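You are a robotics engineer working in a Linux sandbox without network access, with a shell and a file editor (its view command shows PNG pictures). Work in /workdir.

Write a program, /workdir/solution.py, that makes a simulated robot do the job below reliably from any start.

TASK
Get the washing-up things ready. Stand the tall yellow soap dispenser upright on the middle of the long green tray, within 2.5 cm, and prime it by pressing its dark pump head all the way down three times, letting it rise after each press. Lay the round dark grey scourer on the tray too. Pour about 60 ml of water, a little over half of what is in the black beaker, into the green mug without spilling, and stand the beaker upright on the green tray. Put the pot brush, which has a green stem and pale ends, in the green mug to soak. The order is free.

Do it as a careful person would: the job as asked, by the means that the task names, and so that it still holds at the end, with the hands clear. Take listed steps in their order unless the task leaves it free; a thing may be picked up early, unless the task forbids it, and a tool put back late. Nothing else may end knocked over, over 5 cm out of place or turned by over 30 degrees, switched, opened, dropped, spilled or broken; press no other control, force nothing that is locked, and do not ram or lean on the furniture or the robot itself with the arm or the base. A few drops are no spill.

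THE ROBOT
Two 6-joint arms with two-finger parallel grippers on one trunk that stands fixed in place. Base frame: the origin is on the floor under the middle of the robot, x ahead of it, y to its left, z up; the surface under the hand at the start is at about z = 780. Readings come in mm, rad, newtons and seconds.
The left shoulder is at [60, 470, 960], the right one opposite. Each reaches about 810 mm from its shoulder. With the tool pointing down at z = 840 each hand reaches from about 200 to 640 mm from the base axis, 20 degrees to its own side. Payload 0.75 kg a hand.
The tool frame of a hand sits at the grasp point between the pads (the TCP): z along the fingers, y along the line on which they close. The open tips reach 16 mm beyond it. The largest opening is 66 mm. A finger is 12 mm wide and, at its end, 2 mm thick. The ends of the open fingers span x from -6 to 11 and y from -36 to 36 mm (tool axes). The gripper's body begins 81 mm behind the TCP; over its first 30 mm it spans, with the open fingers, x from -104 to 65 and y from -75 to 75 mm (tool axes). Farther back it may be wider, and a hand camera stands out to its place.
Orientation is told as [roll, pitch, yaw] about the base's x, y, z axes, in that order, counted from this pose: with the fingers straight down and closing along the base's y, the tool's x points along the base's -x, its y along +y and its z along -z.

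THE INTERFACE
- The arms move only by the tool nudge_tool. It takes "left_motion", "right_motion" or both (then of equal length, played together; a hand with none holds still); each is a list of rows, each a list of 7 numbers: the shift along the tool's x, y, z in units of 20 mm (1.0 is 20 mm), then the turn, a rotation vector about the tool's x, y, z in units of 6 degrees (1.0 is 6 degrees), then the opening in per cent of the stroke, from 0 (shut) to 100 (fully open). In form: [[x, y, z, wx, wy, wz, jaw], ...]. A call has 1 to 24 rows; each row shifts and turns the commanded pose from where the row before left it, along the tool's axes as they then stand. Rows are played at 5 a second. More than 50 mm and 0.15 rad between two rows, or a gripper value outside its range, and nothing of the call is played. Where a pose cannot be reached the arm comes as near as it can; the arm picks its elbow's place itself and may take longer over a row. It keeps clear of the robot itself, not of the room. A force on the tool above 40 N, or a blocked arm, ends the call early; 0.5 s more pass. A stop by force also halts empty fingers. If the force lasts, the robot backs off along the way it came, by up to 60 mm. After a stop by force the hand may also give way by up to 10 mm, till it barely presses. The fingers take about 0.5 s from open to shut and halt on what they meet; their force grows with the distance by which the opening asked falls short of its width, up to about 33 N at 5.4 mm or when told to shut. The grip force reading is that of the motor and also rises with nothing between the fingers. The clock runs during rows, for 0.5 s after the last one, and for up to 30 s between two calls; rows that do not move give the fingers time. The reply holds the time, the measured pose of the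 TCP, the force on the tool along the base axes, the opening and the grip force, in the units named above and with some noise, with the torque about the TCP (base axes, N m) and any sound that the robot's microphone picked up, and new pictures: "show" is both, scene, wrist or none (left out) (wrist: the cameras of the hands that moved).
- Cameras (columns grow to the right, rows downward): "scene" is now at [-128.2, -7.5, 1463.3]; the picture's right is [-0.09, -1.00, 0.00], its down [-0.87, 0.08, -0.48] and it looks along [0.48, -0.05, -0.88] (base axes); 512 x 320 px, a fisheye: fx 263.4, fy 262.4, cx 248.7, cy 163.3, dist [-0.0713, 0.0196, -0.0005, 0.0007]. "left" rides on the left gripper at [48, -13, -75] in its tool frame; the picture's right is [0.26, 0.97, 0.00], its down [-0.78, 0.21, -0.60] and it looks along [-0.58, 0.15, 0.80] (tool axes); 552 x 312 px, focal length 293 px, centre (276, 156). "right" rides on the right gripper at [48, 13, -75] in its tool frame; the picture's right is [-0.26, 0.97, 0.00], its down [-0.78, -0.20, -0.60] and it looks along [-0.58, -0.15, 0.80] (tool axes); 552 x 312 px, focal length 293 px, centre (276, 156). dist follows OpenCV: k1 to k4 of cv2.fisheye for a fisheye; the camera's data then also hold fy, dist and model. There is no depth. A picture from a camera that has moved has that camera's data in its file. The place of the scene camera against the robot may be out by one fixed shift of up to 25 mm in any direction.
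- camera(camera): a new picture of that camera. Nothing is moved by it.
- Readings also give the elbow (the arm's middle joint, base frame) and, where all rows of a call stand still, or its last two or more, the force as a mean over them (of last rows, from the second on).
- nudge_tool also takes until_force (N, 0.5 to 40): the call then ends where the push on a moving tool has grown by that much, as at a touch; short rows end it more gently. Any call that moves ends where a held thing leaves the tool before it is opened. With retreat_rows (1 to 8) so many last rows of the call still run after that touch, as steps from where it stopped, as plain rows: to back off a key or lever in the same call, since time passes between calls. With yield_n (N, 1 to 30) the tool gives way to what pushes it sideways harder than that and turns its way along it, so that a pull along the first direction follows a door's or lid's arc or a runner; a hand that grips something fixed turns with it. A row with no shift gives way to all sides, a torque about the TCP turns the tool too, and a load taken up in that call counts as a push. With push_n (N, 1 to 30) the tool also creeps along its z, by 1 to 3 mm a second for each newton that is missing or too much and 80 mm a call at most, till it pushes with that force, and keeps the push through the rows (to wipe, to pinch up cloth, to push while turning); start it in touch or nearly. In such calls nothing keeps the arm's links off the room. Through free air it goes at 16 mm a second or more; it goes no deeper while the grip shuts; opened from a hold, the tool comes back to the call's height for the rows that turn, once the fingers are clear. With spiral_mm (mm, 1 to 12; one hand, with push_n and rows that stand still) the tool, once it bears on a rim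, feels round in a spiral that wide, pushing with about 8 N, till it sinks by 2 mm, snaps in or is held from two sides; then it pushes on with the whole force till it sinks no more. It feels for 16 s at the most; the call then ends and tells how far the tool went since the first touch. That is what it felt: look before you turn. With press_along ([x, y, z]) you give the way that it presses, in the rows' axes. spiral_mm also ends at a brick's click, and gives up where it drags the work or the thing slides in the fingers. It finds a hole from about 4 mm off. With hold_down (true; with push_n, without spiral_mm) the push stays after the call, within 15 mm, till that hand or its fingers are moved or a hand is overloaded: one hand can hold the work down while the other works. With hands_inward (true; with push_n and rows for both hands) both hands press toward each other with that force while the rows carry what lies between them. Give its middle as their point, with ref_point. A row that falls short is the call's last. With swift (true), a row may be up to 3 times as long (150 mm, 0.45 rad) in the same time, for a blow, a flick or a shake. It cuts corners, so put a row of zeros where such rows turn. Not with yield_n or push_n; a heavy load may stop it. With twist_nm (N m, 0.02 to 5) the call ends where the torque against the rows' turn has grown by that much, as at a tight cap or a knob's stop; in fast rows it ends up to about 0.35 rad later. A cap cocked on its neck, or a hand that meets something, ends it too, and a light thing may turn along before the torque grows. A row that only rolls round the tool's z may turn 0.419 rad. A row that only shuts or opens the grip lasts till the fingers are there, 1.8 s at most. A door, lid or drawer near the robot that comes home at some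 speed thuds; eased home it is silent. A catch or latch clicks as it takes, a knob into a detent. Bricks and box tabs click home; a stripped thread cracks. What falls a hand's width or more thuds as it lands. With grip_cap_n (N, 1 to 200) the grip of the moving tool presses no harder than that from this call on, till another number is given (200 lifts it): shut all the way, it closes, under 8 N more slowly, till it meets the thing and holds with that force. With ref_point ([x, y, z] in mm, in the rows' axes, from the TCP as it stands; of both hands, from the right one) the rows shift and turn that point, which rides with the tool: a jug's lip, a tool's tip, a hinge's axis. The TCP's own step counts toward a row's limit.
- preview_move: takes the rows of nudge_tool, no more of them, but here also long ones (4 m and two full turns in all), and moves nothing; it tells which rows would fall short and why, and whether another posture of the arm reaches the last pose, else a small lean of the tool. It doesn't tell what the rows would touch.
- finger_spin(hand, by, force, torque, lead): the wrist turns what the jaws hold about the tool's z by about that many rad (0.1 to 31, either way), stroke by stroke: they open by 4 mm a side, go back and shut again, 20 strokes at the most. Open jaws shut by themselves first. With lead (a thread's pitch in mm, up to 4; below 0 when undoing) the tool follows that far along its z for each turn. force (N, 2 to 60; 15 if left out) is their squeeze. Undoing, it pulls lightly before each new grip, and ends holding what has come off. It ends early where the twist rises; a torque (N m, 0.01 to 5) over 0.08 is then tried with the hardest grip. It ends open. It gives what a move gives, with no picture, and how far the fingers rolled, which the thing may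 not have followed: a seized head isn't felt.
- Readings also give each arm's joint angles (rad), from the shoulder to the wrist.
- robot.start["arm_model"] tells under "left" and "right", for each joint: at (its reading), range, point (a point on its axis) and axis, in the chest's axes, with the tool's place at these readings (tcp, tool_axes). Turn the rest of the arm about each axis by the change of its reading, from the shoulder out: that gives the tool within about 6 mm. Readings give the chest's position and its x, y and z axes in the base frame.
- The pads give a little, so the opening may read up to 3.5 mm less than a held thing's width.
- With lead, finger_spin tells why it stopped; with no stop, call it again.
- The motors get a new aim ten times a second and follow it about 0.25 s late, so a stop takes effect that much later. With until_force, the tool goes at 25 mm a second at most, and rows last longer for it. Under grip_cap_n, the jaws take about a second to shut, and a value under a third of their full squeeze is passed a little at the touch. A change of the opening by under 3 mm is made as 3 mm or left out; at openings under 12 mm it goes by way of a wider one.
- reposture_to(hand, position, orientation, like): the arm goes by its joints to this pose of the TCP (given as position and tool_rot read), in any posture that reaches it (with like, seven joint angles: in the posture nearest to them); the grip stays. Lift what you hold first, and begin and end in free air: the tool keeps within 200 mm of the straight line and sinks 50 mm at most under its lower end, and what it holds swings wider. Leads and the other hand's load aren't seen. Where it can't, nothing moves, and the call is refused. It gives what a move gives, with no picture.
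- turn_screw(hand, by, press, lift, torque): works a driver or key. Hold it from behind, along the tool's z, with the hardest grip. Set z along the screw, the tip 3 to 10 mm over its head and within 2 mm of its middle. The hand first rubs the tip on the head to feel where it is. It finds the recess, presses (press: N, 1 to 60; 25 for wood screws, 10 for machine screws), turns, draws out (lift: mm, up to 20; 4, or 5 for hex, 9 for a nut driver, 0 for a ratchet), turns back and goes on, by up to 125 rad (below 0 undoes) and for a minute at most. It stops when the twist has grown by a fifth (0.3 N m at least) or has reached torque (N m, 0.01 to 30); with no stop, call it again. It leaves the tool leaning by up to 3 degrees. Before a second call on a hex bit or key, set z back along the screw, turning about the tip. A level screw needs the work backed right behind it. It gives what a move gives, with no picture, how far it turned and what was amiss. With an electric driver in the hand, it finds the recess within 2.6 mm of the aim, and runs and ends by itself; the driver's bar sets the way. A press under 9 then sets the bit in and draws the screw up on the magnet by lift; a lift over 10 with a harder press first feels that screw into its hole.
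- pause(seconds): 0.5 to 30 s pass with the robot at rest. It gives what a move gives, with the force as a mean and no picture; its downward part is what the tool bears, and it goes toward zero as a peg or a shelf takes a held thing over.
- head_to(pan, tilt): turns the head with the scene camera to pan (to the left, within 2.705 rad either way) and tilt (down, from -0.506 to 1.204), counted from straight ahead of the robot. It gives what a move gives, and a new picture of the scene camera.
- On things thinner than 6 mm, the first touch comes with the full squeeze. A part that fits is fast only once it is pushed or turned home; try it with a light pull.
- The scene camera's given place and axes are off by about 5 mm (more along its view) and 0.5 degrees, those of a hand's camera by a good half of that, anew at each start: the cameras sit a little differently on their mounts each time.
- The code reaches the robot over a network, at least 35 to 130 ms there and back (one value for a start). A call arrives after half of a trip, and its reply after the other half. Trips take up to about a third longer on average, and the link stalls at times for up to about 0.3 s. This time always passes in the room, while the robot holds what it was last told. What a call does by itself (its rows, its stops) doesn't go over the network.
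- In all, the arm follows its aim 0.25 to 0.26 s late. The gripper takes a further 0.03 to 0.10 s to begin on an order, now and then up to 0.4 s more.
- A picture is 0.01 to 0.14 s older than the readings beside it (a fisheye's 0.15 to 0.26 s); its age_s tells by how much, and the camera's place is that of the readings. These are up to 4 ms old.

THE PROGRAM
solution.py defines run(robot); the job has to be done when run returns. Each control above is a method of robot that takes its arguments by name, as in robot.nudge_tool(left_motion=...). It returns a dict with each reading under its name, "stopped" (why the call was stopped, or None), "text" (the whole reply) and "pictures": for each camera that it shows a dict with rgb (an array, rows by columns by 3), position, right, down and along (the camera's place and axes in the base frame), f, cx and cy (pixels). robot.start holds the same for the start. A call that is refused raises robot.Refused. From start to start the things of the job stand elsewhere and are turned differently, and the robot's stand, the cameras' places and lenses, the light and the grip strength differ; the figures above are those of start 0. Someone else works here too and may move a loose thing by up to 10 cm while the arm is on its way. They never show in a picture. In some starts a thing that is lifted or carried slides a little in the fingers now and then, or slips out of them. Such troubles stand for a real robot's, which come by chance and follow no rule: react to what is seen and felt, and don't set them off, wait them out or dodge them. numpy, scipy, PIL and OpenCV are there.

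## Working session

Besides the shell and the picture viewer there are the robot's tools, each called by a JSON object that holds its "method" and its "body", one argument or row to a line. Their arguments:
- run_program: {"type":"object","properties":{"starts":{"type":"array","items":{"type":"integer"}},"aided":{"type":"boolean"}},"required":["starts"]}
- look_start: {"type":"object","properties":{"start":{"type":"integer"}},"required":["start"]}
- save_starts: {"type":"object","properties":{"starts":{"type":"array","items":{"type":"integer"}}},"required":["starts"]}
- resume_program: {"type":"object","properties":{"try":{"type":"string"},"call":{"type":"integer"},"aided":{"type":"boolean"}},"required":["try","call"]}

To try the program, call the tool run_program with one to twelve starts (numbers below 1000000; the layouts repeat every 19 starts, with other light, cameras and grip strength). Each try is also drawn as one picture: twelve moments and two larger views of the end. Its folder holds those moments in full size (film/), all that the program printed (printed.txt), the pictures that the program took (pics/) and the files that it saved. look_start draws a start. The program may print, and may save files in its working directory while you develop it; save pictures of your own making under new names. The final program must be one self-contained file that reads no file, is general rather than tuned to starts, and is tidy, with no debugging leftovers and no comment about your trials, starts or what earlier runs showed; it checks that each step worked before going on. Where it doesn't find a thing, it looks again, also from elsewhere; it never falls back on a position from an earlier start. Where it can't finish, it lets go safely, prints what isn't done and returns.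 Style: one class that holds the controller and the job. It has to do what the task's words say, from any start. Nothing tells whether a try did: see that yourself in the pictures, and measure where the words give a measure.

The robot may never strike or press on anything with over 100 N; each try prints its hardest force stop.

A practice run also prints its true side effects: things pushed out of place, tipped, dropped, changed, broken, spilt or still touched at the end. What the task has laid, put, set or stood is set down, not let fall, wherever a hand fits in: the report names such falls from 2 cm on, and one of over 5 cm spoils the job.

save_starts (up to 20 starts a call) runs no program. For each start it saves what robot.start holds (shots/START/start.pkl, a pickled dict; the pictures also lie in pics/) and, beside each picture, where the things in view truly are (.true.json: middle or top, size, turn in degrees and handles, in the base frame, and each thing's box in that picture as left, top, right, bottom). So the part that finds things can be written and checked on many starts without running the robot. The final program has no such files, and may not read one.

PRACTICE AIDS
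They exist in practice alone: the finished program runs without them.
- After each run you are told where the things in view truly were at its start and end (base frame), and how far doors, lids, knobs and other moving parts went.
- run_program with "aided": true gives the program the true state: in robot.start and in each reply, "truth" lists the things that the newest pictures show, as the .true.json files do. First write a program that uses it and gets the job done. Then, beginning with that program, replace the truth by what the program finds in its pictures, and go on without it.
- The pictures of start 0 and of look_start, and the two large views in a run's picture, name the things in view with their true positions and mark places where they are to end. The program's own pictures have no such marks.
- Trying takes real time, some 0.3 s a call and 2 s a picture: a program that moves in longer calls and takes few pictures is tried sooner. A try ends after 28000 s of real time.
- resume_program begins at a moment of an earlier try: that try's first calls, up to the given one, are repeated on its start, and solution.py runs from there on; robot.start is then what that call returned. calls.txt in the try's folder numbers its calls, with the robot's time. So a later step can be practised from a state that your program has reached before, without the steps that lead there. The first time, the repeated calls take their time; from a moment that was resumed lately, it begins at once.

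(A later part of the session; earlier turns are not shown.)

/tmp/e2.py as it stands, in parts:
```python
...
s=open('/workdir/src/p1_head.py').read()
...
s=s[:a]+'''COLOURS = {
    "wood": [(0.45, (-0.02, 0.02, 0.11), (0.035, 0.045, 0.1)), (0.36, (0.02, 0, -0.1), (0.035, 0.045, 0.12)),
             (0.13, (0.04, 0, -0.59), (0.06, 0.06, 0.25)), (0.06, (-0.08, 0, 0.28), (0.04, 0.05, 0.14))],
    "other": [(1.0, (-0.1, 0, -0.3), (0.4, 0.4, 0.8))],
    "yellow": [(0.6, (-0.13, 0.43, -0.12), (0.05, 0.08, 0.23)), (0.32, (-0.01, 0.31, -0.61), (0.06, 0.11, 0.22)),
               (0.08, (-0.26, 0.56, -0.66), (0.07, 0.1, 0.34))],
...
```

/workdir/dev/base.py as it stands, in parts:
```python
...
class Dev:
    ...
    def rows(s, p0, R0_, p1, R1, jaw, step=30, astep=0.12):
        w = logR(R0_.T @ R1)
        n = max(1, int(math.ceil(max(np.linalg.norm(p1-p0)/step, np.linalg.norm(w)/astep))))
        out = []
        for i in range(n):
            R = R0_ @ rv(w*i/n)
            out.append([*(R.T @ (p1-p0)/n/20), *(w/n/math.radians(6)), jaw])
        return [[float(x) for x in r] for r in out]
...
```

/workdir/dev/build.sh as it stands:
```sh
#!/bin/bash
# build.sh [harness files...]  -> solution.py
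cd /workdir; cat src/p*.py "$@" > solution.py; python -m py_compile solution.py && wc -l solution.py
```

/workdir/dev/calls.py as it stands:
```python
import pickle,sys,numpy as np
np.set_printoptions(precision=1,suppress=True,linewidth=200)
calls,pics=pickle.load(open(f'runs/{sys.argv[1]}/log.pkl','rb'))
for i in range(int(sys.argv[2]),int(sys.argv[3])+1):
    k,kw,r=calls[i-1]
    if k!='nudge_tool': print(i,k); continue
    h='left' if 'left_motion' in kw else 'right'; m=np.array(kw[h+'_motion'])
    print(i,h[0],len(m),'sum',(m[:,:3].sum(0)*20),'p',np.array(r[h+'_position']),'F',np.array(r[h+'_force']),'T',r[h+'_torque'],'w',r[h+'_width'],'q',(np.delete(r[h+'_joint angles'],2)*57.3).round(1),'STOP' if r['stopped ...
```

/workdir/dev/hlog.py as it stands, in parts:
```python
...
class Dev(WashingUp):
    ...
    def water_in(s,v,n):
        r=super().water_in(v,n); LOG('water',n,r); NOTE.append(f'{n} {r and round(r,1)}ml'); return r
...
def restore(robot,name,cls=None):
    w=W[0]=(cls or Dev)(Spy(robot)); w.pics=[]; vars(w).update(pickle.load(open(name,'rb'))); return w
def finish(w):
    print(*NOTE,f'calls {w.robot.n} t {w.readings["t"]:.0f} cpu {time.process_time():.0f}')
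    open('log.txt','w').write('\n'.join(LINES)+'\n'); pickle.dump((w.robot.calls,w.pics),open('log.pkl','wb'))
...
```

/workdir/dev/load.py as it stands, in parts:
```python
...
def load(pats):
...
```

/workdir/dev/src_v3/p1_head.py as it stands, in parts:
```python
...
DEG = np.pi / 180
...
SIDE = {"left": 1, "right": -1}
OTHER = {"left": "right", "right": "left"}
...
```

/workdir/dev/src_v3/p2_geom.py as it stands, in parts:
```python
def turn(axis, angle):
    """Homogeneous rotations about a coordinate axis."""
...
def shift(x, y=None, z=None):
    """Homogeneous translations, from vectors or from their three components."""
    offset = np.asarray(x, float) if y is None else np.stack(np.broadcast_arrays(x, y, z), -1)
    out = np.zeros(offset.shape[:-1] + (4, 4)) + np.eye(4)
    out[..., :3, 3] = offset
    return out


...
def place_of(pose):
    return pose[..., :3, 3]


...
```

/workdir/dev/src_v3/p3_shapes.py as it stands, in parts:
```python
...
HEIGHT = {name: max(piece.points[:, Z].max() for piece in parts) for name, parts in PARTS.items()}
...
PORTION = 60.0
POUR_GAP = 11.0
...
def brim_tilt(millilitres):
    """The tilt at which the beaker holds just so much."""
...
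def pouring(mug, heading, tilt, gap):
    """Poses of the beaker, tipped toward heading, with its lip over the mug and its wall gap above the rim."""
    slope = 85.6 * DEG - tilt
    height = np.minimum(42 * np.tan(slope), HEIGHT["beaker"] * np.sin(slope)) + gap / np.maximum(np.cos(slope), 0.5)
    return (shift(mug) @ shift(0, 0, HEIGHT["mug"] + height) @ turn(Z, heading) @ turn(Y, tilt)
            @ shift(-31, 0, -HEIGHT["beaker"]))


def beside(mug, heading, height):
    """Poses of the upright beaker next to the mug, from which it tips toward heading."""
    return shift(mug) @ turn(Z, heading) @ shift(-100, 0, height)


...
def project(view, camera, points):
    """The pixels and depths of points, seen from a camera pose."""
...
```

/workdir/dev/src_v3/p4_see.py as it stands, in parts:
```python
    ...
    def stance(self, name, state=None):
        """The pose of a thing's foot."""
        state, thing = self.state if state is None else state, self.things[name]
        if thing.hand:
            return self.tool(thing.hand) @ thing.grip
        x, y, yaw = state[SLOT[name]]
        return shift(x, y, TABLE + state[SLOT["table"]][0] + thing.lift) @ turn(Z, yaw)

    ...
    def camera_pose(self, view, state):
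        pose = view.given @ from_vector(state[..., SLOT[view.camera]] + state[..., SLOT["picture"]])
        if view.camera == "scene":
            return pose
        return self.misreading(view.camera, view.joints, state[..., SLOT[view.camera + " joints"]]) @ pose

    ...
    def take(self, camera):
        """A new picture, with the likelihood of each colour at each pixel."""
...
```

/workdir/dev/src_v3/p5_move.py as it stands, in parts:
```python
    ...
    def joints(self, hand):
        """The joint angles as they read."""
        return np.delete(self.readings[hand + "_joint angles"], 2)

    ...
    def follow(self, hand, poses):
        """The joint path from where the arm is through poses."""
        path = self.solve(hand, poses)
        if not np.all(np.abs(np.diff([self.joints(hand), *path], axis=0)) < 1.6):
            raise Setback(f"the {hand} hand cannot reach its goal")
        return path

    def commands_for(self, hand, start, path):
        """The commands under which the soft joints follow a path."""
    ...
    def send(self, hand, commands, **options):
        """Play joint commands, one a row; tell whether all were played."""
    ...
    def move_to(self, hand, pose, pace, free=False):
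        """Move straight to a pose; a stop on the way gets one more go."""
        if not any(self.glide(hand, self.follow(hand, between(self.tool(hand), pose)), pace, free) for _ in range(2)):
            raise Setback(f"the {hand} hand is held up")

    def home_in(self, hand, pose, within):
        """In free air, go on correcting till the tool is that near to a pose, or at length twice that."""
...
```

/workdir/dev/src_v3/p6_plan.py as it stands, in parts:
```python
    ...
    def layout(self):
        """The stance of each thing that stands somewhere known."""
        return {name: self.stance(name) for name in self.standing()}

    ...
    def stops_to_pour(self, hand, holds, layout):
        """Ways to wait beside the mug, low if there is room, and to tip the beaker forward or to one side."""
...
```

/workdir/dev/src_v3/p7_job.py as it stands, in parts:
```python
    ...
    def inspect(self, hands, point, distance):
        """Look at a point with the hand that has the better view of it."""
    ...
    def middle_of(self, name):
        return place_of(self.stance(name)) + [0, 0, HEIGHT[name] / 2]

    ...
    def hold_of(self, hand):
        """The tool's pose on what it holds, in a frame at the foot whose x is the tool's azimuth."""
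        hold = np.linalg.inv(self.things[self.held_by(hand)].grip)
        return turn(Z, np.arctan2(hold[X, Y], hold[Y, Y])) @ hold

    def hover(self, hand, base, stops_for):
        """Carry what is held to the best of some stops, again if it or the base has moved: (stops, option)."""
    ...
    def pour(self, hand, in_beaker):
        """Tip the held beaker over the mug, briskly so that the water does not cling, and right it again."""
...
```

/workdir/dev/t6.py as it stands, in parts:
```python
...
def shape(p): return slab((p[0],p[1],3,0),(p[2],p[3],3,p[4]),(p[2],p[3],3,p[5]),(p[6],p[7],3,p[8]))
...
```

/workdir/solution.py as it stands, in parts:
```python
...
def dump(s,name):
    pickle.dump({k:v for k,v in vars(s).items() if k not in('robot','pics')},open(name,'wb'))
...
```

{"method": "resume_program", "body": {
  "try": "028_start1",
  "call": 34,
  "aided": true
}}

```text
start 1: the program ran to its end; ended at 85 s after 16 calls; force stops 0; side effects: cup black is still touched; picture: runs/029_start1/film.png
truly, at the start (base frame, mm): soap dispenser middle [534.0, 292.0, 887.0], turned -13.0 degrees; sponge tray middle [613.0, 61.0, 788.0], turned 80.0 degrees; soap pump middle [530.0, 275.0, 1024.0], slid to -0.0 (shut 0.0, open 14.0); steel scourer middle [538.0, -259.0, 793.0], turned 155.0 degrees; beaker middle [483.0, 196.0, 823.0], turned -26.0 degrees; tea mug middle [390.0, 22.0, 828.0], turned 136.0 degrees; pot brush middle [412.0, -193.0, 839.0], turned 36.0 degrees; floor fan vanes middle [62.0, -736.0, 990.0], turned to 0.0 degrees (shut 0.0, open 180.0)
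truly, at the end (base frame, mm): soap dispenser middle [534.0, 292.0, 887.0], turned -13.0 degrees; sponge tray middle [613.0, 61.0, 788.0], turned 80.0 degrees; soap pump middle [530.0, 275.0, 1024.0], slid to -0.0 (shut 0.0, open 14.0); steel scourer middle [538.0, -259.0, 793.0], turned 155.0 degrees; beaker middle [305.0, 118.0, 980.0], turned -35.0 degrees; tea mug middle [390.0, 22.0, 828.0], turned 136.0 degrees; pot brush middle [412.0, -193.0, 839.0], turned 36.0 degrees; chilli pouch middle [680.0, -190.0, 790.0], turned 0.0 degrees; table stove knob middle [786.0, -35.0, 822.0], turned to 0.0 degrees (shut 0.0, open 150.0); cartridge lock lever middle [783.0, 11.0, 806.0], slid to 27.7 (shut 0.0, open 28.0)
truly, parts that move: soap pump slides from 0 (shut) to 14 (open) mm: -0 at the start, -0 to -0 on the way, -0 at the end; floor fan vanes turns from 0 (shut) to 180 (open) degrees: 0 at the start, 0 to 0 on the way, 0 at the end; cartridge lock lever slides from 0 (shut) to 28 (open) mm: 27.7 at the start, 27.7 to 27.7 on the way, 27.7 at the end; table stove knob turns from 0 (shut) to 150 (open) degrees: 0 at the start, 0 to 0 on the way, 0 at the end; rice cooker cook key slides from 0 (shut) to 2 (open) mm: -0 at the start, -0 to -0 on the way, -0 at the end
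{'run': '028_start1', 'rate': 4, 'lead': 7.3, 'dwell': 3, 'back': 7} 19 rows 4.6 s
mug 58.6ml calls 10 t 85 cpu 1
```

View /workdir/runs/029_start1/stages.png

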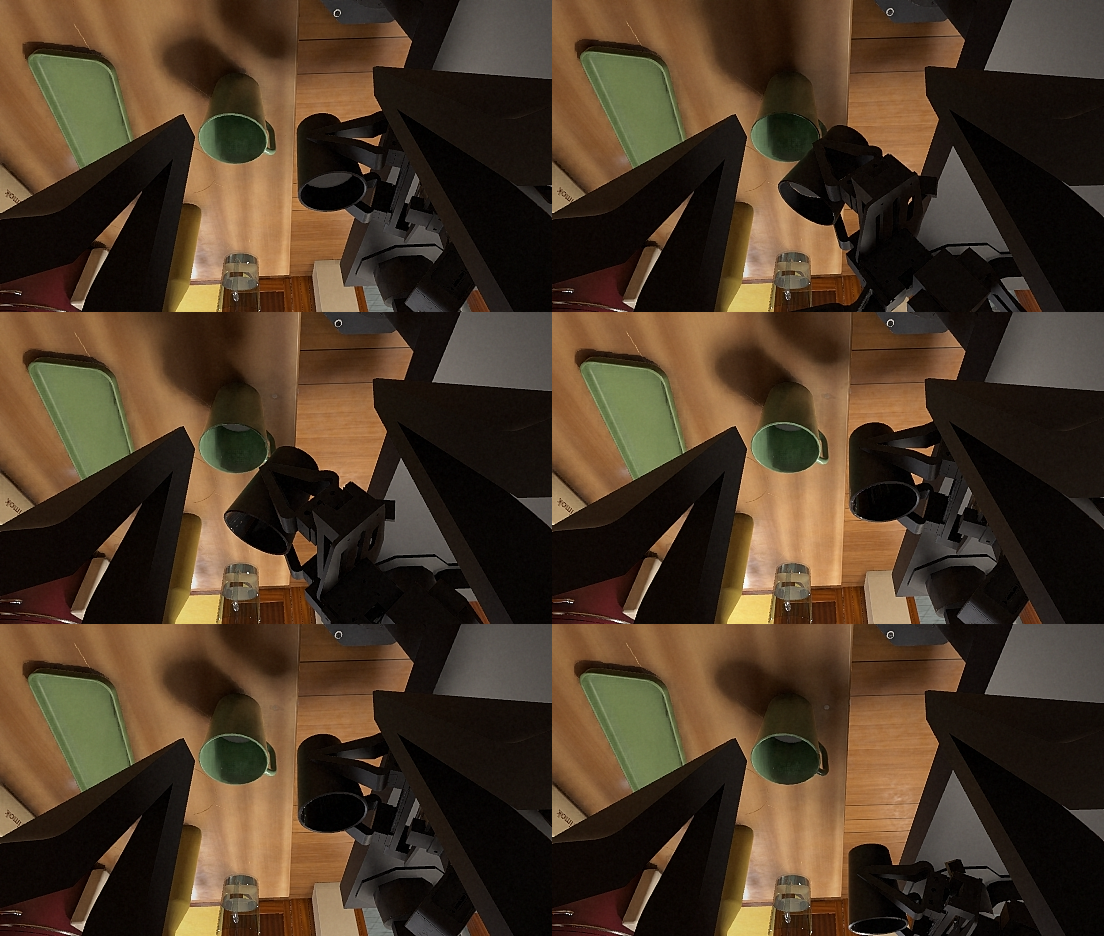

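```bash
cd /workdir; cat > dev/zoom.py <<'E'
import sys,cv2,numpy as np
run=sys.argv[1]; x0,y0,x1,y1=map(int,sys.argv[2:6])
im=cv2.imread(f'/workdir/runs/{run}/stages.png'); T=[im[312*(i//2):312*(i//2+1),552*(i%2):552*(i%2+1)][y0:y1,x0:x1] for i in range(6)]
T=[cv2.resize(np.uint8(255*(t/255)**.6),None,fx=2.2,fy=2.2,interpolation=cv2.INTER_CUBIC) for t in T]
cv2.imwrite('/workdir/m0.png',np.vstack([np.hstack(T[:3]),np.hstack(T[3:])]))
E
python dev/zoom.py 029_start1 180 30 380 250; cat runs/029_start1/log.txt; ls runs/029_start1/ runs/029_start1/film
```

```text
  2  glide l 10 at [350.  13. 925.] miss [-2.4  1.4 -1.4] q [ 67.  34.  72. -29.  68.  88.] w 53.5
  3  glide l 1 at [353.  11. 927.] miss [-0.3 -0.2  1. ] q [ 67.  34.  71. -28.  67.  88.] w 53.5
  5  glide l 9 at [303.   3. 920.] miss [ 0.8 -1.9  2.4] q [ 81.  37.  83. -63.  73. 120.] w 53.4
  8  glide l 12 at [304. 122. 979.] miss [ 1.2 -3.7  1.5] q [ 79.  12. 113. -66.  69. 124.] w 53.4
  9  glide r 1 at [374. -50. 957.] miss [-0.8 -0.3 -1.5] q [ 52.  34.  58.   2.  88. -33.] w 66.0
 10   grip beaker 0.40/0.2
 10 look right tra 0.86/0.3 dis 0.55/0.4 mug 0.58/0.9  | tra[-3.5  2. ] bea[-0.7 -5.5] bru[4.4 0.4]
 10 water mug 58.6
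runs/029_start1/:
calls.txt
film
film.png
log.pkl
log.txt
ov
pics
printed.txt
solution.py
stages.png

runs/029_start1/film:
00_0s.png
01_6s.png
02_13s.png
03_28s.png
04_36s.png
05_41s.png
06_49s.png
07_54s.png
08_61s.png
09_73s.png
10_80s.png
11_85s.png
```

View /workdir/m0.png

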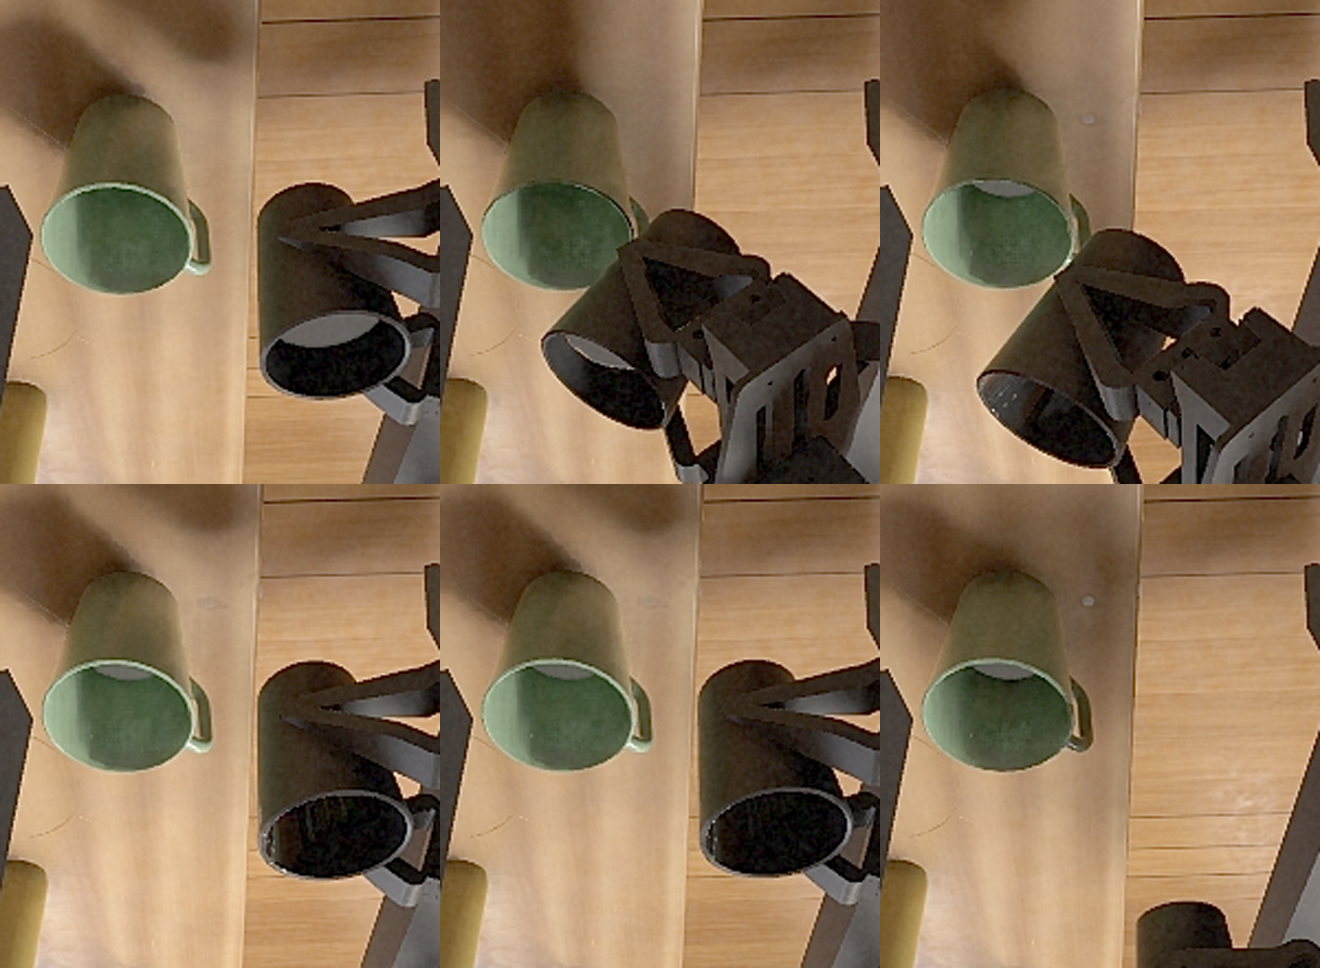

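```bash
cd /workdir; cat > dev/pours.py <<'E'
import sys,pickle,numpy as np,glob
np.set_printoptions(precision=1,suppress=True,linewidth=200)
for r in sys.argv[1:]:
  for d in sorted(glob.glob('/workdir/runs/'+r)):
    try: calls,pics=pickle.load(open(d+'/log.pkl','rb'))
    except Exception as e: continue
    for i,(k,kw,rep) in enumerate(calls):
        if kw.get('swift'):
            h='left' if 'left_motion' in kw else 'right'; rows=np.array(kw[h+'_motion']); p=calls[i-1][2]; pp=[c[2] for c in calls[:i] if h+'_joint angles' in c[2]][-1]
            tl=[t.get('tilt') for c in calls[i-2:i+1] for t in c[2].get('truth',[]) if t['name']=='beaker']
            w=[l.split()[-1] for l in open(d+'/log.txt') if ' water ' in l]
            print(d.split('/')[-1],i+1,h,len(rows),'rows dt %.1f'%(rep['t']-p['t']),'turn',rows[:5,3:6].sum(0)*6,'q',np.degrees(np.delete(pp[h+'_joint angles'],2)).round(),tl,w)
E
python dev/pours.py '02[1-9]*'; cat runs/02[5-7]_start11/printed.txt
```

```text
Trying again: the right hand cannot reach its goal.
{'hand': 'right', 'heading': np.float64(-0.49873949569184506), 'side': np.float64(0.0), 'in_beaker': np.float64(111.61536266881465)} calls 76
beaR beaker 111.0ml beaR beaker 111.6ml calls 76 t 135 cpu 13
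{'run': '025_start11', 'rate': 4, 'lead': 7.3, 'dwell': 3, 'back': 7} 19 rows 4.4 s
mug Noneml calls 8 t 157 cpu 1
{'run': '025_start11', 'rate': 8, 'lead': 14, 'dwell': 2, 'back': 12} 12 rows 3.0 s
mug Noneml calls 8 t 156 cpu 1Traceback (most recent call last):
  File "/workdir/dev/pours.py", line 12, in <module>
    print(d.split('/')[-1],i+1,h,len(rows),'rows dt %.1f'%(rep['t']-p['t']),'turn',rows[:5,3:6].sum(0)*6,'q',np.degrees(np.delete(pp[h+'_joint angles'],2)).round(),tl,w)
                                                                    ~^^^^^
KeyError: 't'
```

```bash
cd /workdir; cat dev/drops.py; grep -n -A14 "POUR" runs/024_start11/log.txt | head -40
```

```text
import pickle,sys,re,cv2,numpy as np
ims=[]
for run in sys.argv[1:]:
    log=open(f'/workdir/runs/{run}/log.txt').read()
    calls,pics=pickle.load(open(f'/workdir/runs/{run}/log.pkl','rb'))
    n=int(re.search(r'(\d+) water mug',log).group(1))
    p=[p for p in pics if p[0]<=n][-1]
    im=p[2]['pictures'][p[1]]['rgb'][...,::-1].copy()
    g=im.astype(np.float32); im=np.uint8(np.clip(g+2*(g-cv2.GaussianBlur(g,(0,0),6)),0,255))
    cv2.putText(im,run,(3,12),0,.45,(255,255,0)); ims.append(cv2.resize(im,None,fx=1.2,fy=1.2))
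while len(ims)%2: ims.append(0*ims[0])
cv2.imwrite('/workdir/m0.png',np.vstack([np.hstack(ims[i:i+2]) for i in range(0,len(ims),2)]))
33: 28 POUR right 111.1
34- 31  glide r 3 at [ 285. -129.  854.] miss [-1.6 -0.6 -2.9] q [ 78.  31. 103. -53.  74. 131.] w 54.6
35- 31 CONFIRM mug right
36- 32   grip beaker 0.00/0.0
37- 32 look scene tra 0.83/1.0 dis 0.88/1.0 sco 0.95/0.5  | bea[-0.4  0.3]
38- 33  glide l 1 at [ 288.   29. 1119.] miss [ 0.6 -1.7  0.9] q [ 62.  25.  43.   3. 101. -17.] w 66.0
39- 34   grip beaker 0.34/0.2
40- 34 look left tra 0.95/0.6 mug 0.71/1.0 bru 0.88/1.0 sco 0.95/1.0  | bea[-0.3 -0.1]
41- 35  glide l 1 at [ 289.  470. 1179.] miss [-1.1  0.1 -1. ] q [  1. -20.  87.  -1. 113.  -1.] w 66.0
42- 36  glide r 6 at [ 285. -130.  917.] miss [-1.  -0.3 -0.5] q [ 78.  23. 101. -52.  80. 125.] w 53.8
43- 38  glide r 10 at [ 331. -155.  928.] miss [ 0.3 -1.1  0.4] q [ 58.  14.  99. -23.  67.  93.] w 53.0
44- 39   grip beaker 0.00/0.0
45- 39 look scene tra 0.92/0.7 dis 0.90/1.0 mug 0.76/0.3 bru 0.82/0.8 sco!0.28/0.2  | bea[-16.9   9.3]
46- 41  glide r 9 at [ 286. -130.  918.] miss [0.  0.  0.2] q [ 78.  23. 101. -52.  80. 125.] w 53.0
47- 41 PUT_DOWN right
```

```bash
cd /workdir; sed -i "s/p=calls\[i-1\]\[2\];/p=[c[2] for c in calls[:i] if 't' in c[2]][-1];/" dev/pours.py; python dev/pours.py '02[1-9]*'; sed -n 18,33p runs/024_start11/log.txt; python dev/calls.py 024_start11 24 42
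```

```text
021_start11 79 left 19 rows dt 4.0 turn [-6.1 11.4 12.2] q [ 59.  49.  50.  14.  34. -54.] [32, 32, 63] ['111.7', '61.5']
021_start5 102 left 19 rows dt 4.8 turn [-4.1 16.2  6.6] q [ 58.  43.  53.  21.  65. -79.] [31, 31, 30] ['112.7', '64.9']
021_start6 35 left 19 rows dt 5.0 turn [-1.2 18.  -0.6] q [ 63.  35.  64. -21.  77.  85.] [32, 32, 28] ['112.4', '57.5']
021_start7 73 right 19 rows dt 4.8 turn [-4.5 15.7  6.4] q [ 69.   9. 111. -34.  55. 119.] [32, 32, 28] ['112.2', '60.1']
023_start10 168 left 19 rows dt 4.8 turn [-0.1 17.5  5.4] q [ 46.  38.  65.  30.  54. -84.] [33, 33, 28] ['111.2', '60.2']
023_start12 200 left 19 rows dt 4.7 turn [-5.  16.1  6.3] q [ 35.  33.  71.  24.  60. -89.] [33, 33, 29] ['111.4', '59.1']
023_start13 114 left 19 rows dt 4.8 turn [ 0.8 17.8 -0.3] q [ 38.  38.  62.  34.  78. -91.] [32, 32, 28] ['112.0', '58.7']
023_start14 76 right 19 rows dt 5.2 turn [ 0.9 18.5 -0.1] q [ 58.  31.  71. -11.  77.  87.] [32, 32, 28] ['112.7', '61.3']
023_start15 108 left 19 rows dt 4.9 turn [-4.4 16.3  6.6] q [ 41.  41.  58.  27.  65. -91.] [33, 33, 29] ['111.5', '59.7']
023_start16 36 left 19 rows dt 4.8 turn [-1.3 18.6  0.7] q [ 69.  34.  66. -17.  79.  86.] [32, 32, 29] ['111.2', '61.8']
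023_start17 72 left 19 rows dt 5.1 turn [-3.4 16.3  6.6] q [ 51.  41.  61.  29.  56. -76.] [32, 32, 28] ['113.0', '59.4']
023_start9 125 left 19 rows dt 4.8 turn [ 2.5 18.5 -1.2] q [ 48.  30.  75.  29.  75. -93.] [32, 32, 28] ['112.8', '58.6']
024_start0 108 left 19 rows dt 4.9 turn [-3.9 15.8  7.1] q [ 47.  34.  73.  40.  59. -96.] [33, 33, 29] ['111.8', '64.0']
024_start1 72 left 19 rows dt 5.0 turn [ 0.3 17.8  0.3] q [ 37.  33.  72.  39.  68. -85.] [32, 32, 29] ['112.5', '59.1']
024_start10 100 left 19 rows dt 4.7 turn [-0.1 17.5  5.6] q [ 45.  38.  65.  30.  54. -84.] [33, 33, 29] ['111.1', '61.2']
024_start11 40 right 19 rows dt 4.8 turn [ 2.3 18.2 -0.6] q [ 58.  14.  99. -23.  67.  93.] [29, 29, 25] ['111.1', '50.7']
024_start12 104 left 19 rows dt 4.8 turn [-4.9 16.6  5.5] q [ 47.  44.  51.  13.  69. -79.] [32, 32, 29] ['111.7', '60.8']
024_start14 77 right 19 rows dt 5.0 turn [ 0.8 18.5  0.2] q [ 58.  31.  71. -11.  77.  87.] [31, 31, 29] ['112.7', '61.2']
024_start18 35 left 19 rows dt 4.8 turn [ 2.8 16.8 -6.1] q [ 62.  42.  54. -15.  66.  82.] [32, 32, 29] ['113.0', '64.1']
024_start2 103 left 19 rows dt 4.9 turn [ 1.6 17.6  0.4] q [ 48.  31.  72.  17.  73. -87.] [33, 33, 29] ['111.3', '63.0']
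024_start7 70 right 19 rows dt 4.9 turn [-4.7 16.   6.8] q [ 69.   9. 110. -35.  56. 119.] [32, 32, 29] ['112.5', '61.3']
026_start11 3 right 19 rows dt 4.4 turn [ 2.5 17.7 -0.6] q [ 58.  14.  99. -19.  66.  91.] [] ['None']
027_start11 3 right 12 rows dt 3.0 turn [ 2.5 36.4 -0.7] q [ 57.  14.  99. -19.  66.  90.] [] ['None']
029_start1 4 left 19 rows dt 4.6 turn [-2.  17.7  0.1] q [ 67.  34.  71. -28.  67.  88.] [31, 32, 28] ['58.6']
 17 EXAMINE right beaker
 18  glide r 1 at [319.  -1. 968.] miss [-1.8  0.2  0.3] q [62. 30. 65. -4. 76.  2.] w 66.0
 19 look right dis 0.82/0.8 bea 0.71/1.0  | 
 19 water beaker 111.1
 19 PICK_UP beaker right cost 0.1 dip 40
 20  glide r 2 at [353.  49. 864.] miss [-0.1  0.6  1.9] q [ 70.  35.  92. -76.  27.  94.] w 66.0
 21 look scene tra 0.87/0.8 dis 0.92/1.0 bea!0.36/0.2  | 
 22 look right tra 0.61/0.2 dis 0.68/0.5 bea 0.75/0.9  | 
 23  glide r 3 at [374.  61. 843.] miss [ 1.4 -1.6  0.5] q [ 68.  40.  86. -75.  26.  91.] w 66.0
 24  glide r 1 at [375.  63. 843.] miss [1.9 0.5 0.6] q [ 68.  41.  86. -75.  26.  91.] w 66.0
 25  glide r 3 at [394.  77. 822.] miss [-0.5  0.2  2. ] q [ 67.  46.  79. -72.  25.  87.] w 66.0
 26  jaw r 0 54.6
 27  glide r 3 at [395.  76. 854.] miss [ 0.2 -1.4 -2.7] q [ 67.  43.  78. -66.  27.  79.] w 54.6
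 28   grip beaker 0.00/0.0
 28 look scene tra 0.87/0.7 dis 0.91/0.8  | bea[-0.2 -1.9]
 28 POUR right 111.1
24 r 2 sum [ 0.6  2.9 -0.7] p [368.4  67.3 846.1] F [ -5.4 -14.5   4.7] T [0.08, 0.07, 0.18] w 66.0 q [ 67.9  40.7  85.6 -74.6  25.7  91. ] 
25 r 7 sum [ 1.6 -1.3 33.5] p [387.4  81.9 825.6] F [ -6.3 -14.4   5.2] T [0.0, -0.08, 0.01] w 66.0 q [ 66.6  46.4  78.6 -71.6  25.3  86.5] 
26 r 3 sum [ 0. -0.  0.] p [388.4  82.4 825.5] F [-3.3 -4.7  4.7] T [-0.12, 0.09, -0.15] w 54.6 q [ 66.5  46.6  78.6 -72.9  25.2  87.8] 
27 r 6 sum [-53.5  -2.8 -35.7] p [389.2  80.5 857.9] F [  1.4   1.3 -10.5] T [0.16, 0.06, 0.25] w 54.6 q [ 66.5  42.9  78.5 -65.6  27.1  79.4] 
28 camera
29 r 9 sum [ 59.8 -33.  -49.2] p [351.2   9.8 858.5] F [ 1.9  2.6 -4.6] T [0.12, 0.15, 0.27] w 54.6 q [ 70.4  33.3  97.1 -77.   35.6 106.2] 
30 r 9 sum [ 36.1 -50.5 -25.8] p [319.  -46.2 857.7] F [ -2.1 -13.5   1.7] T [0.16, 0.09, 0.34] w 54.6 q [ 76.4  33.6  96.5 -62.7  59.2 119.7] 
31 r 9 sum [ -7.3 -78.4 -14.6] p [ 287.3 -124.4  861. ] F [ 2.  15.2 -8.7] T [-0.22, -0.05, -0.25] w 54.6 q [ 78.5  30.7 102.5 -53.2  74.3 131.4] 
32 camera
33 l 18 sum [-310.  -370.3   90.9] p [ 282.7   25.3 1121. ] F [-10.5  21.6 -14. ] T [0.29, 0.2, 0.01] w 66.0 q [ 62.3  25.1  43.2   2.7 100.9 -17.3] 
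34 camera
35 l 18 sum [ 335.2  338.5 -101.7] p [ 291.8  469.4 1180.7] F [12.4 -1.6  9.5] T [-0.08, -0.31, -0.05] w 66.0 q [  0.6 -19.8  86.6  -0.5 112.8  -0.9] 
36 r 8 sum [-52.5   1.6 -38.7] p [ 287.9 -125.2  924.1] F [-0.2  0.2 -9.9] T [0.26, -0.03, 0.25] w 53.8 q [ 78.5  23.2 100.7 -51.7  79.7 125.1] 
37 r 7 sum [-21.5  -5.5  19.4] p [ 312.3 -141.8  928.5] F [ 2.5  9.9 -6.4] T [-0.27, -0.12, -0.16] w 53.0 q [ 69.2  16.8 101.4 -39.3  71.  111.3] 
38 r 7 sum [-27.1  -1.9   9.2] p [ 334.8 -156.9  931. ] F [-0.7  2.  -8.7] T [-0.33, 0.05, -0.13] w 53.0 q [ 58.5  14.2  99.1 -22.6  67.3  92.9] 
39 camera
40 r 19 sum [  9.1  -1.  -18.5] p [ 334.9 -157.6  949.1] F [ 0.7  0.3 -9.3] T [0.27, -0.08, 0.08] w 53.0 q [ 60.2  13.   98.2 -26.2  70.1  95. ] 
41 r 10 sum [65.8  8.7 -1.3] p [ 288.9 -124.7  924.8] F [ -1.  -12.2   0.3] T [0.23, 0.23, 0.18] w 53.0 q [ 78.4  23.1 100.7 -51.9  79.6 125.1] 
42 r 10 sum [77.6  4.4  6. ] p [ 250.5 -101.7  860.3] F [ -2.4 -11.7   3.4] T [-0.2, -0.07, -0.28] w 53.0 q [ 83.9  31.2 100.7 -50.9  75.  133. ] 
```

```bash
cd /workdir; python dev/drops.py 024_start11 024_start14 024_start1 024_start18 024_start7 024_start0
```

```text
(no output)
```

View /workdir/m0.png

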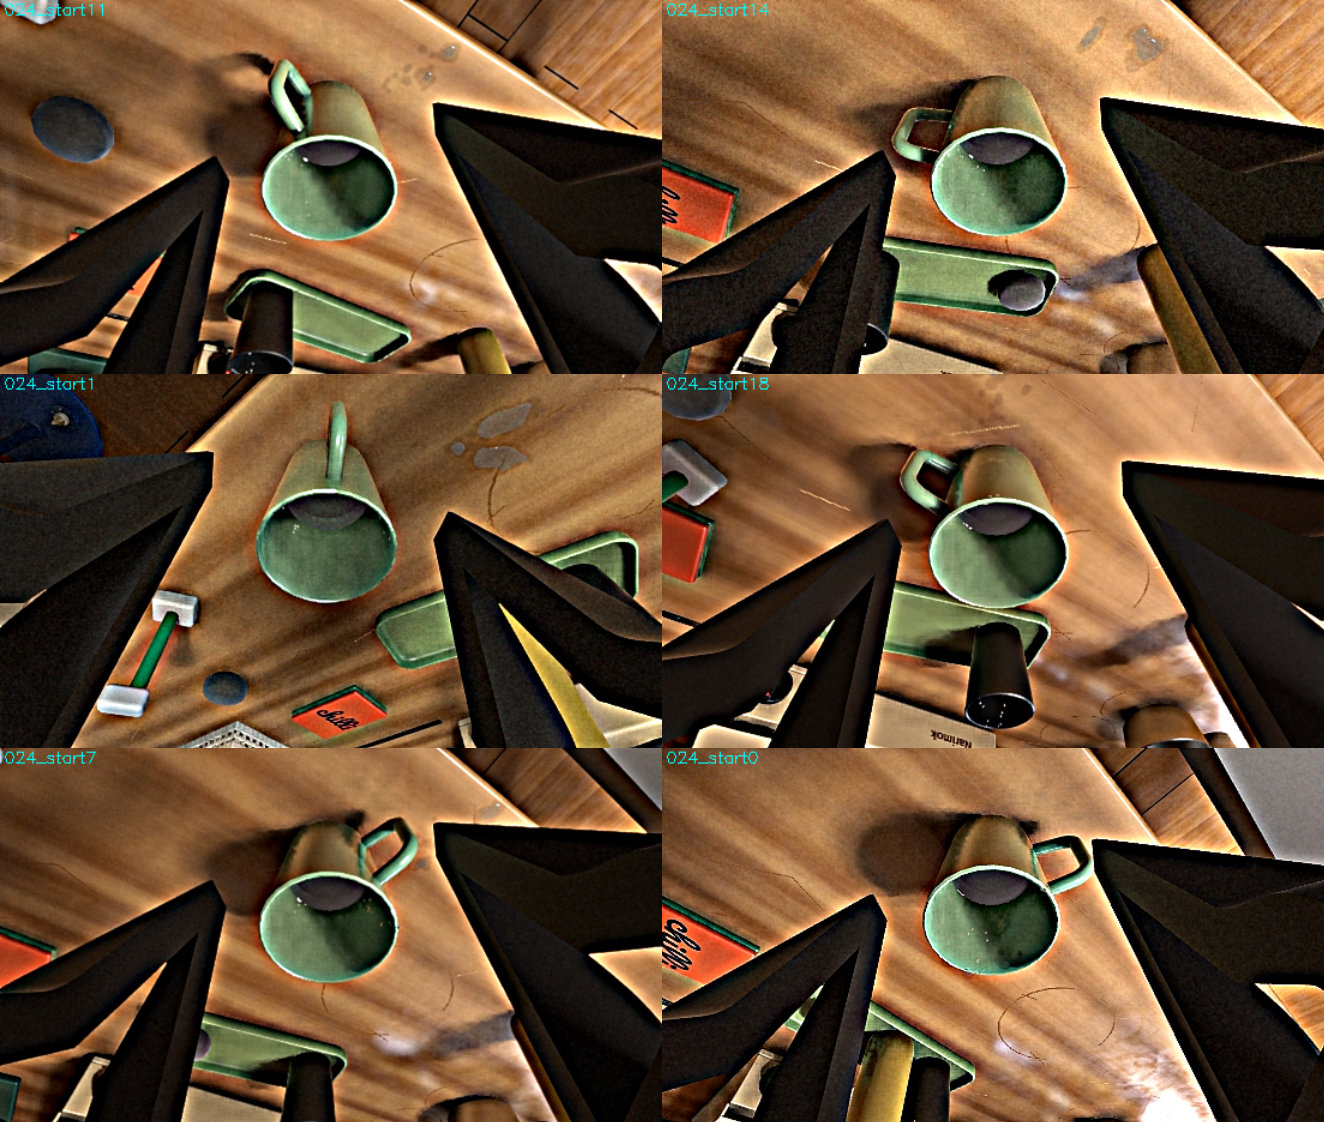

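```bash
cd /workdir; cat dev/replay.py; diff <(cat src/p*.py) <(head -$(cat src/p*.py | wc -l) runs/024_start1/solution.py) | head -20; grep -n -B1 -A14 "POUR" runs/024_start1/log.txt | cut -c1-150;  grep -n -B1 -A14 "POUR" runs/024_start14/log.txt | cut -c1-150
```

```text
import pickle,sys,glob
exec(open('/workdir/solution.py').read().split('# ---- development')[0])
np.set_printoptions(precision=2,suppress=True,linewidth=200)
TN={'soap dispenser':'dispenser','sponge tray':'tray','tea mug':'mug','beaker':'beaker','pot brush':'brush','steel scourer':'scourer'}
class R:
    def camera(s,camera): return s.rep
def views(run,only=None):
    """yield (n, w, view, truth) with the logged state after each look"""
    calls,pics=pickle.load(open(f'/workdir/runs/{run}/log.pkl','rb'))
    rb=R(); rb.start=pics[0][3]; w=WashingUp(rb); seen=set()
    for n,cam,rep,rd,st,P,th in pics:
        rb.rep=rep; w.readings=rd; w.state=st.copy(); w.doubt=P.copy()
        for k,t in th.items(): vars(w.things[k]).update(t)
        if only and n not in only and cam in seen: continue
        seen.add(cam); v=w.take(cam)
        if only and n not in only: continue
        yield n,w,v,{TN[t['name']]:t for t in rep.get('truth',[]) if t['name'] in TN}
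def paint(v):
    col={'wood':(40,70,110),'yellow':(0,230,230),'green':(0,220,0),'black':(255,60,60),'grey':(200,0,200),'pale':(255,255,255),'stem':(0,100,255)}
    return np.uint8(np.clip(sum(v.colours[k][...,None]*np.array(c) for k,c in col.items()),0,255))
if __name__=='__main__':
    from mont import mont
    ims=[]
    for a in sys.argv[1:]:
        run,ns=a.split(':')
        for n,w,v,T in views(run,[int(x) for x in ns.split(',')]): ims+=[np.uint8(255*(v.rgb[...,::-1]/255)**.8),paint(v)]
    mont(ims,'/workdir/m0.png',4,.7)
68- 66 look scene tra 0.93/0.7 dis 0.85/1.0 mug 0.83/1.0 bru 0.80/1.0 sco 0.93/0.7  | bea[-2.2  0.9] bru[ 4.1 -0.4]
69: 66 POUR left 112.5
70- 67  glide l 1 at [439. 113. 857.] miss [0.2 2.8 0.6] q [  22.   44.   84.   75.   72. -125.] w 55.4
71- 67 CONFIRM mug left
72- 68   grip beaker 0.49/0.6
73- 68 look scene tra 0.90/0.4 dis 0.86/0.9 mug 0.72/1.0 bru 0.79/1.0 sco 0.95/0.7  | bea[0.1 0.2] bru[ 4.3 -0.2]
74- 69   TRUE beaker in hand [-6.7  0.9 -2. ] tilt -0.2 w 55.4 z 93.5
75- 69  glide l 5 at [438. 109. 917.] miss [-0.2 -1.1 -0.1] q [  23.   38.   83.   73.   75. -117.] w 55.4
76- 70  glide l 10 at [418.  64. 930.] miss [-0.2  1.4  0.5] q [ 37.  33.  72.  39.  68. -85.] w 55.4
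77- 71   grip beaker 0.47/0.4
78- 71 look scene tra 0.67/0.3 mug 0.80/0.8 bru 0.76/1.0 sco 0.93/0.7  | bea[ 9.  19.7] bru[ 4.2 -0.3]
79- 73  glide l 9 at [438. 109. 915.] miss [-0.8 -1.4 -1.9] q [  23.   38.   83.   73.   75. -117.] w 55.2
80- 73 PUT_DOWN left
81- 75  glide l 3 at [619. 145. 869.] miss [-1.7 -2.3 -1.8] q [  15.   53.   64.   81.   54. -105.] w 55.2
82- 75 CONFIRM tray left
83- 76   grip beaker 0.51/0.3
69- 67 look scene tra 0.94/0.6 dis 0.93/0.8  | bea[-0.1 -0.6]
70: 67 POUR right 112.7
71- 68  glide r 2 at [314. -42. 856.] miss [ 0.1  0.4 -0.7] q [ 75.  40.  80. -44.  74. 120.] w 54.5
72- 68 CONFIRM mug right
73- 69   grip beaker 0.00/0.0
74- 69 look scene tra 0.92/0.7 dis 0.92/1.0 sco 0.87/1.0  | bea[-0.3 -1.1]
75- 70  glide l 1 at [ 362.   90. 1058.] miss [ 0.9 -0.5 -0.4] q [ 49.  19.  64.   6.  87. -39.] w 66.0
76- 71   grip beaker 0.50/0.3
77- 71 look left tra 0.94/0.5 mug 0.83/1.0 sco 0.98/0.9  | bea[ 0.1 -0.6]
78- 72  glide l 1 at [ 290.  472. 1178.] miss [ 0.1  2.2 -2. ] q [ -0. -21.  88.   0. 111.  -1.] w 66.0
79- 73  glide r 6 at [314. -43. 915.] miss [ 0.8 -1.3 -1.5] q [ 75.  35.  77. -43.  80. 114.] w 54.5
80- 75  glide r 10 at [360. -63. 929.] miss [ 0.1 -1.1  1.3] q [ 58.  31.  71. -11.  77.  87.] w 54.5
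81- 76   grip beaker 0.25/0.1
82- 76 look scene dis 0.91/1.0 mug 0.81/0.3 bru 0.82/1.0 sco 0.85/0.6  | bea[-19.3   7.6]
83- 78  glide r 9 at [313. -45. 913.] miss [-0.5 -3.2 -4. ] q [ 75.  35.  77. -42.  80. 114.] w 54.5
84- 78 PUT_DOWN right
```

```bash
cd /workdir; ls runs/024_start1/pics | head -8; ls runs/024_start1/pics | wc -l; cat runs/024_start1/pics/$(ls runs/024_start1/pics | grep json | sed -n 5p) | head -30; head -12 runs/024_start1/calls.txt; python - <<'E'
import pickle
calls,pics=pickle.load(open('/workdir/runs/024_start1/log.pkl','rb'))
print([(i+1,c[0]) for i,c in enumerate(calls[:14])]); print([p[0] for p in pics]); print(calls[3][2].keys(), pics[0][2]['pictures']['scene'].keys())
E
```

```text
000_left.json
000_left.png
000_right.json
000_right.png
000_scene.json
000_scene.png
003_scene.json
003_scene.png
90
{"position": [-107.8, -0.2, 1485.4], "right": [-0.0014, -1.0, 0.0], "down": [-0.7311, 0.001, -0.6823], "along": [0.6823, -0.001, -0.7311], "f": 263.4, "cx": 248.7, "cy": 163.3, "fy": 262.4, "dist": [-0.0713, 0.0196, -0.0005, 0.0007], "model": "fisheye", "age_s": 0.236}1 1.9 s reposture_to
2 2.8 s reposture_to
3 4.2 s head_to
4 4.3 s camera
5 5.7 s camera
6 6.1 s camera
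7 9.7 s nudge_tool
8 9.8 s camera
9 13.6 s nudge_tool
10 16.8 s nudge_tool
11 17.1 s camera
12 21.2 s nudge_tool
[(1, 'reposture_to'), (2, 'reposture_to'), (3, 'head_to'), (4, 'camera'), (5, 'camera'), (6, 'camera'), (7, 'nudge_tool'), (8, 'camera'), (9, 'nudge_tool'), (10, 'nudge_tool'), (11, 'camera'), (12, 'nudge_tool'), (13, 'camera'), (14, 'nudge_tool')]
[4, 8, 11, 13, 15, 17, 20, 21, 29, 32, 48, 50, 52, 54, 57, 58, 66, 68, 71, 76, 94, 96, 99, 101, 103, 104, 109, 112, 129, 131, 133, 135, 136, 141, 144, 162, 164, 167, 205]
dict_keys(['stopped', 'text', 'taken', 'truth']) dict_keys(['position', 'right', 'down', 'along', 'f', 'cx', 'cy', 'fy', 'dist', 'model', 'age_s', 'rgb'])
```

```bash
cd /workdir; ls runs/024_start1/pics | grep png | head -12 | tr '\n' ' '; cat > dev/rewind.py <<'E'
"""rewind.py RUN method [k]: re-executes a run offline on its logged replies, dumps the state at the k-th entry of method -> runs/RUN/state.pkl"""
import sys,pickle,glob,json,cv2,numpy as np,os
run,meth=sys.argv[1:3]; kth=int(sys.argv[3]) if len(sys.argv)>3 else 1
d='/workdir/runs/'+run; calls,pics=pickle.load(open(d+'/log.pkl','rb')); byn={p[0]:p[2] for p in pics}
G={}; exec(open(d+'/solution.py').read().split('# ---- development')[0],G)
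class Fake:
    class Refused(Exception): pass
    n=0; start={}
    def __getattr__(s,k):
        def f(**kw):
            c=calls[s.n]; s.n+=1; assert c[0]==k,(s.n,c[0],k)
            for a in kw:
                if 'motion' in a: assert np.allclose(kw[a],c[1][a],atol=2e-2),('diverged',s.n,np.abs(np.array(kw[a])-c[1][a]).max())
            if s.n in byn: return byn[s.n]
            rep=dict(c[2])
            if k=='camera':
                cam=kw['camera']; f=f'{d}/pics/{s.n:03d}_{cam}'; p=json.load(open(f+'.json')); p['rgb']=cv2.imread(f+'.png')[...,::-1]; rep['pictures']={cam:p}
            return rep
        return f
class Done(BaseException): pass
rb=Fake(); w=G['WashingUp'](rb); orig=getattr(G['WashingUp'],meth); cnt=[0]
def hook(s,*a):
    cnt[0]+=1
    if cnt[0]==kth:
        s.args=[x for x in a if not callable(x)]; pickle.dump({k:v for k,v in vars(s).items() if k!='robot'},open(d+'/state.pkl','wb')); print(run,'call',rb.n,[x for x in a if isinstance(x,(str,float))]); raise Done
    return orig(s,*a)
setattr(G['WashingUp'],meth,hook)
try: w.run()
except Done: pass
E
export OMP_NUM_THREADS=1 OPENBLAS_NUM_THREADS=1; for r in 024_start1 024_start11 024_start14; do python dev/rewind.py $r pour 2>&1 | tail -2; done
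```

```text
000_left.png 000_right.png 000_scene.png 003_scene.png 004_scene.png 005_left.png 006_right.png 009_left.png 013_right.png 015_scene.png 018_left.png 020_left.png 024_start1 call 66 ['left', np.float64(112.51772144158718)]
024_start11 call 28 ['right', np.float64(111.104649261813)]
024_start14 call 67 ['right', np.float64(112.6746491825445)]
```

```bash
cd /workdir; cat > dev/hvar.py <<'E'

import json
def run(robot):
    P=json.load(open('/workdir/dev/pour.json')); w=restore(robot,f"/workdir/runs/{P['run']}/state.pkl"); hand,v=w.args; other=OTHER[hand]
    stops,option=w.hover(hand,'mug',lambda:w.stops_to_pour(hand,w.hold_of(hand)[None],w.layout()))
    h=stops.headings[option]; way=np.array([np.cos(h),np.sin(h),0]); mug=place_of(w.stance('mug')); hold=turn(Z,-stops.sides[option])@w.hold_of(hand); gap=P.get('gap',POUR_GAP)
    upright=beside(mug,h,HEIGHT['mug'])@hold; ims=[]
    w.move_to(hand,upright,12,free=True)
    w.inspect([other],mug-70*way+[0,0,30],300)
    def snap():
        view=w.take(other); cam=w.camera_pose(view,w.state); g=np.mgrid[-110:111:.75,-170:51:.75]
        pts=mug+g[1][...,None]*way+g[0][...,None]*np.array([way[1],-way[0],0]); u,_=project(view,cam,pts.reshape(-1,3))
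        im=cv2.remap(view.rgb[...,::-1].copy(),np.float32(u.reshape(*g[0].shape,2)),None,cv2.INTER_CUBIC); ims.append((view.rgb[...,::-1],im))
    snap(); mug=mug+P.get('off',0)*way
    low=brim_tilt(v)-P.get('margin',9)*DEG; high=brim_tilt(v-PORTION)+P['lead']*DEG
    down=np.r_[np.arange(high,low,-P['rate']*DEG)[::-1],[high]*P['dwell']]; up=np.arange(high-P['back']*DEG,low-P['back']*DEG,-P['back']*DEG)
    if 'tilts' in P: T=np.array(P['tilts'])*DEG; k=T.argmax()+1; down,up=T[:k],T[k:]
    w.home_in(hand,pouring(mug,h,low,gap)@hold,2.5); snap()
    if P.get('wait'): w.readings=w.robot.pause(seconds=P['wait'])
    path=w.follow(hand,pouring(mug,h,np.r_[down,up],gap+np.r_[0*down,0*up+6])@hold); t=w.readings['t']
    w.send(hand,w.commands_for(hand,w.joints(hand),path),swift=True); print(P,len(path),'rows',round(w.readings['t']-t,1),'s','low %.0f high %.0f'%(low/DEG,high/DEG)); snap()
    if P.get('after'): w.readings=w.robot.pause(seconds=P['after'])
    w.move_to(hand,upright,12); snap()
    w.move_to(hand,shift(0,SIDE[hand]*150,90)@upright,16); snap()
    view=w.inspect([other],w.middle_of('mug'),240); w.water_in(view,'mug')
    def sharp(g): return np.uint8(np.clip(255*(np.clip(g+1.5*(g-cv2.GaussianBlur(g,(0,0),8)),0,255)/255)**.75,0,255))
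    top=np.hstack([sharp(i[1]) for i in ims]); bot=np.hstack([cv2.resize(np.uint8(255*(i[0]/255)**.7),(top.shape[1]//3,277)) for i in (ims[1],ims[2],ims[4])])
    cv2.imwrite('/workdir/m0.png',np.vstack([top[:,:bot.shape[1]],bot])); cv2.imwrite('stages.png',top)
    finish(w)
E
dev/build.sh dev/hlog.py dev/hvar.py; echo '{"run":"024_start1","rate":4,"lead":7.3,"dwell":3,"back":7}' > dev/pour.json
```

```text
1695 solution.py
```

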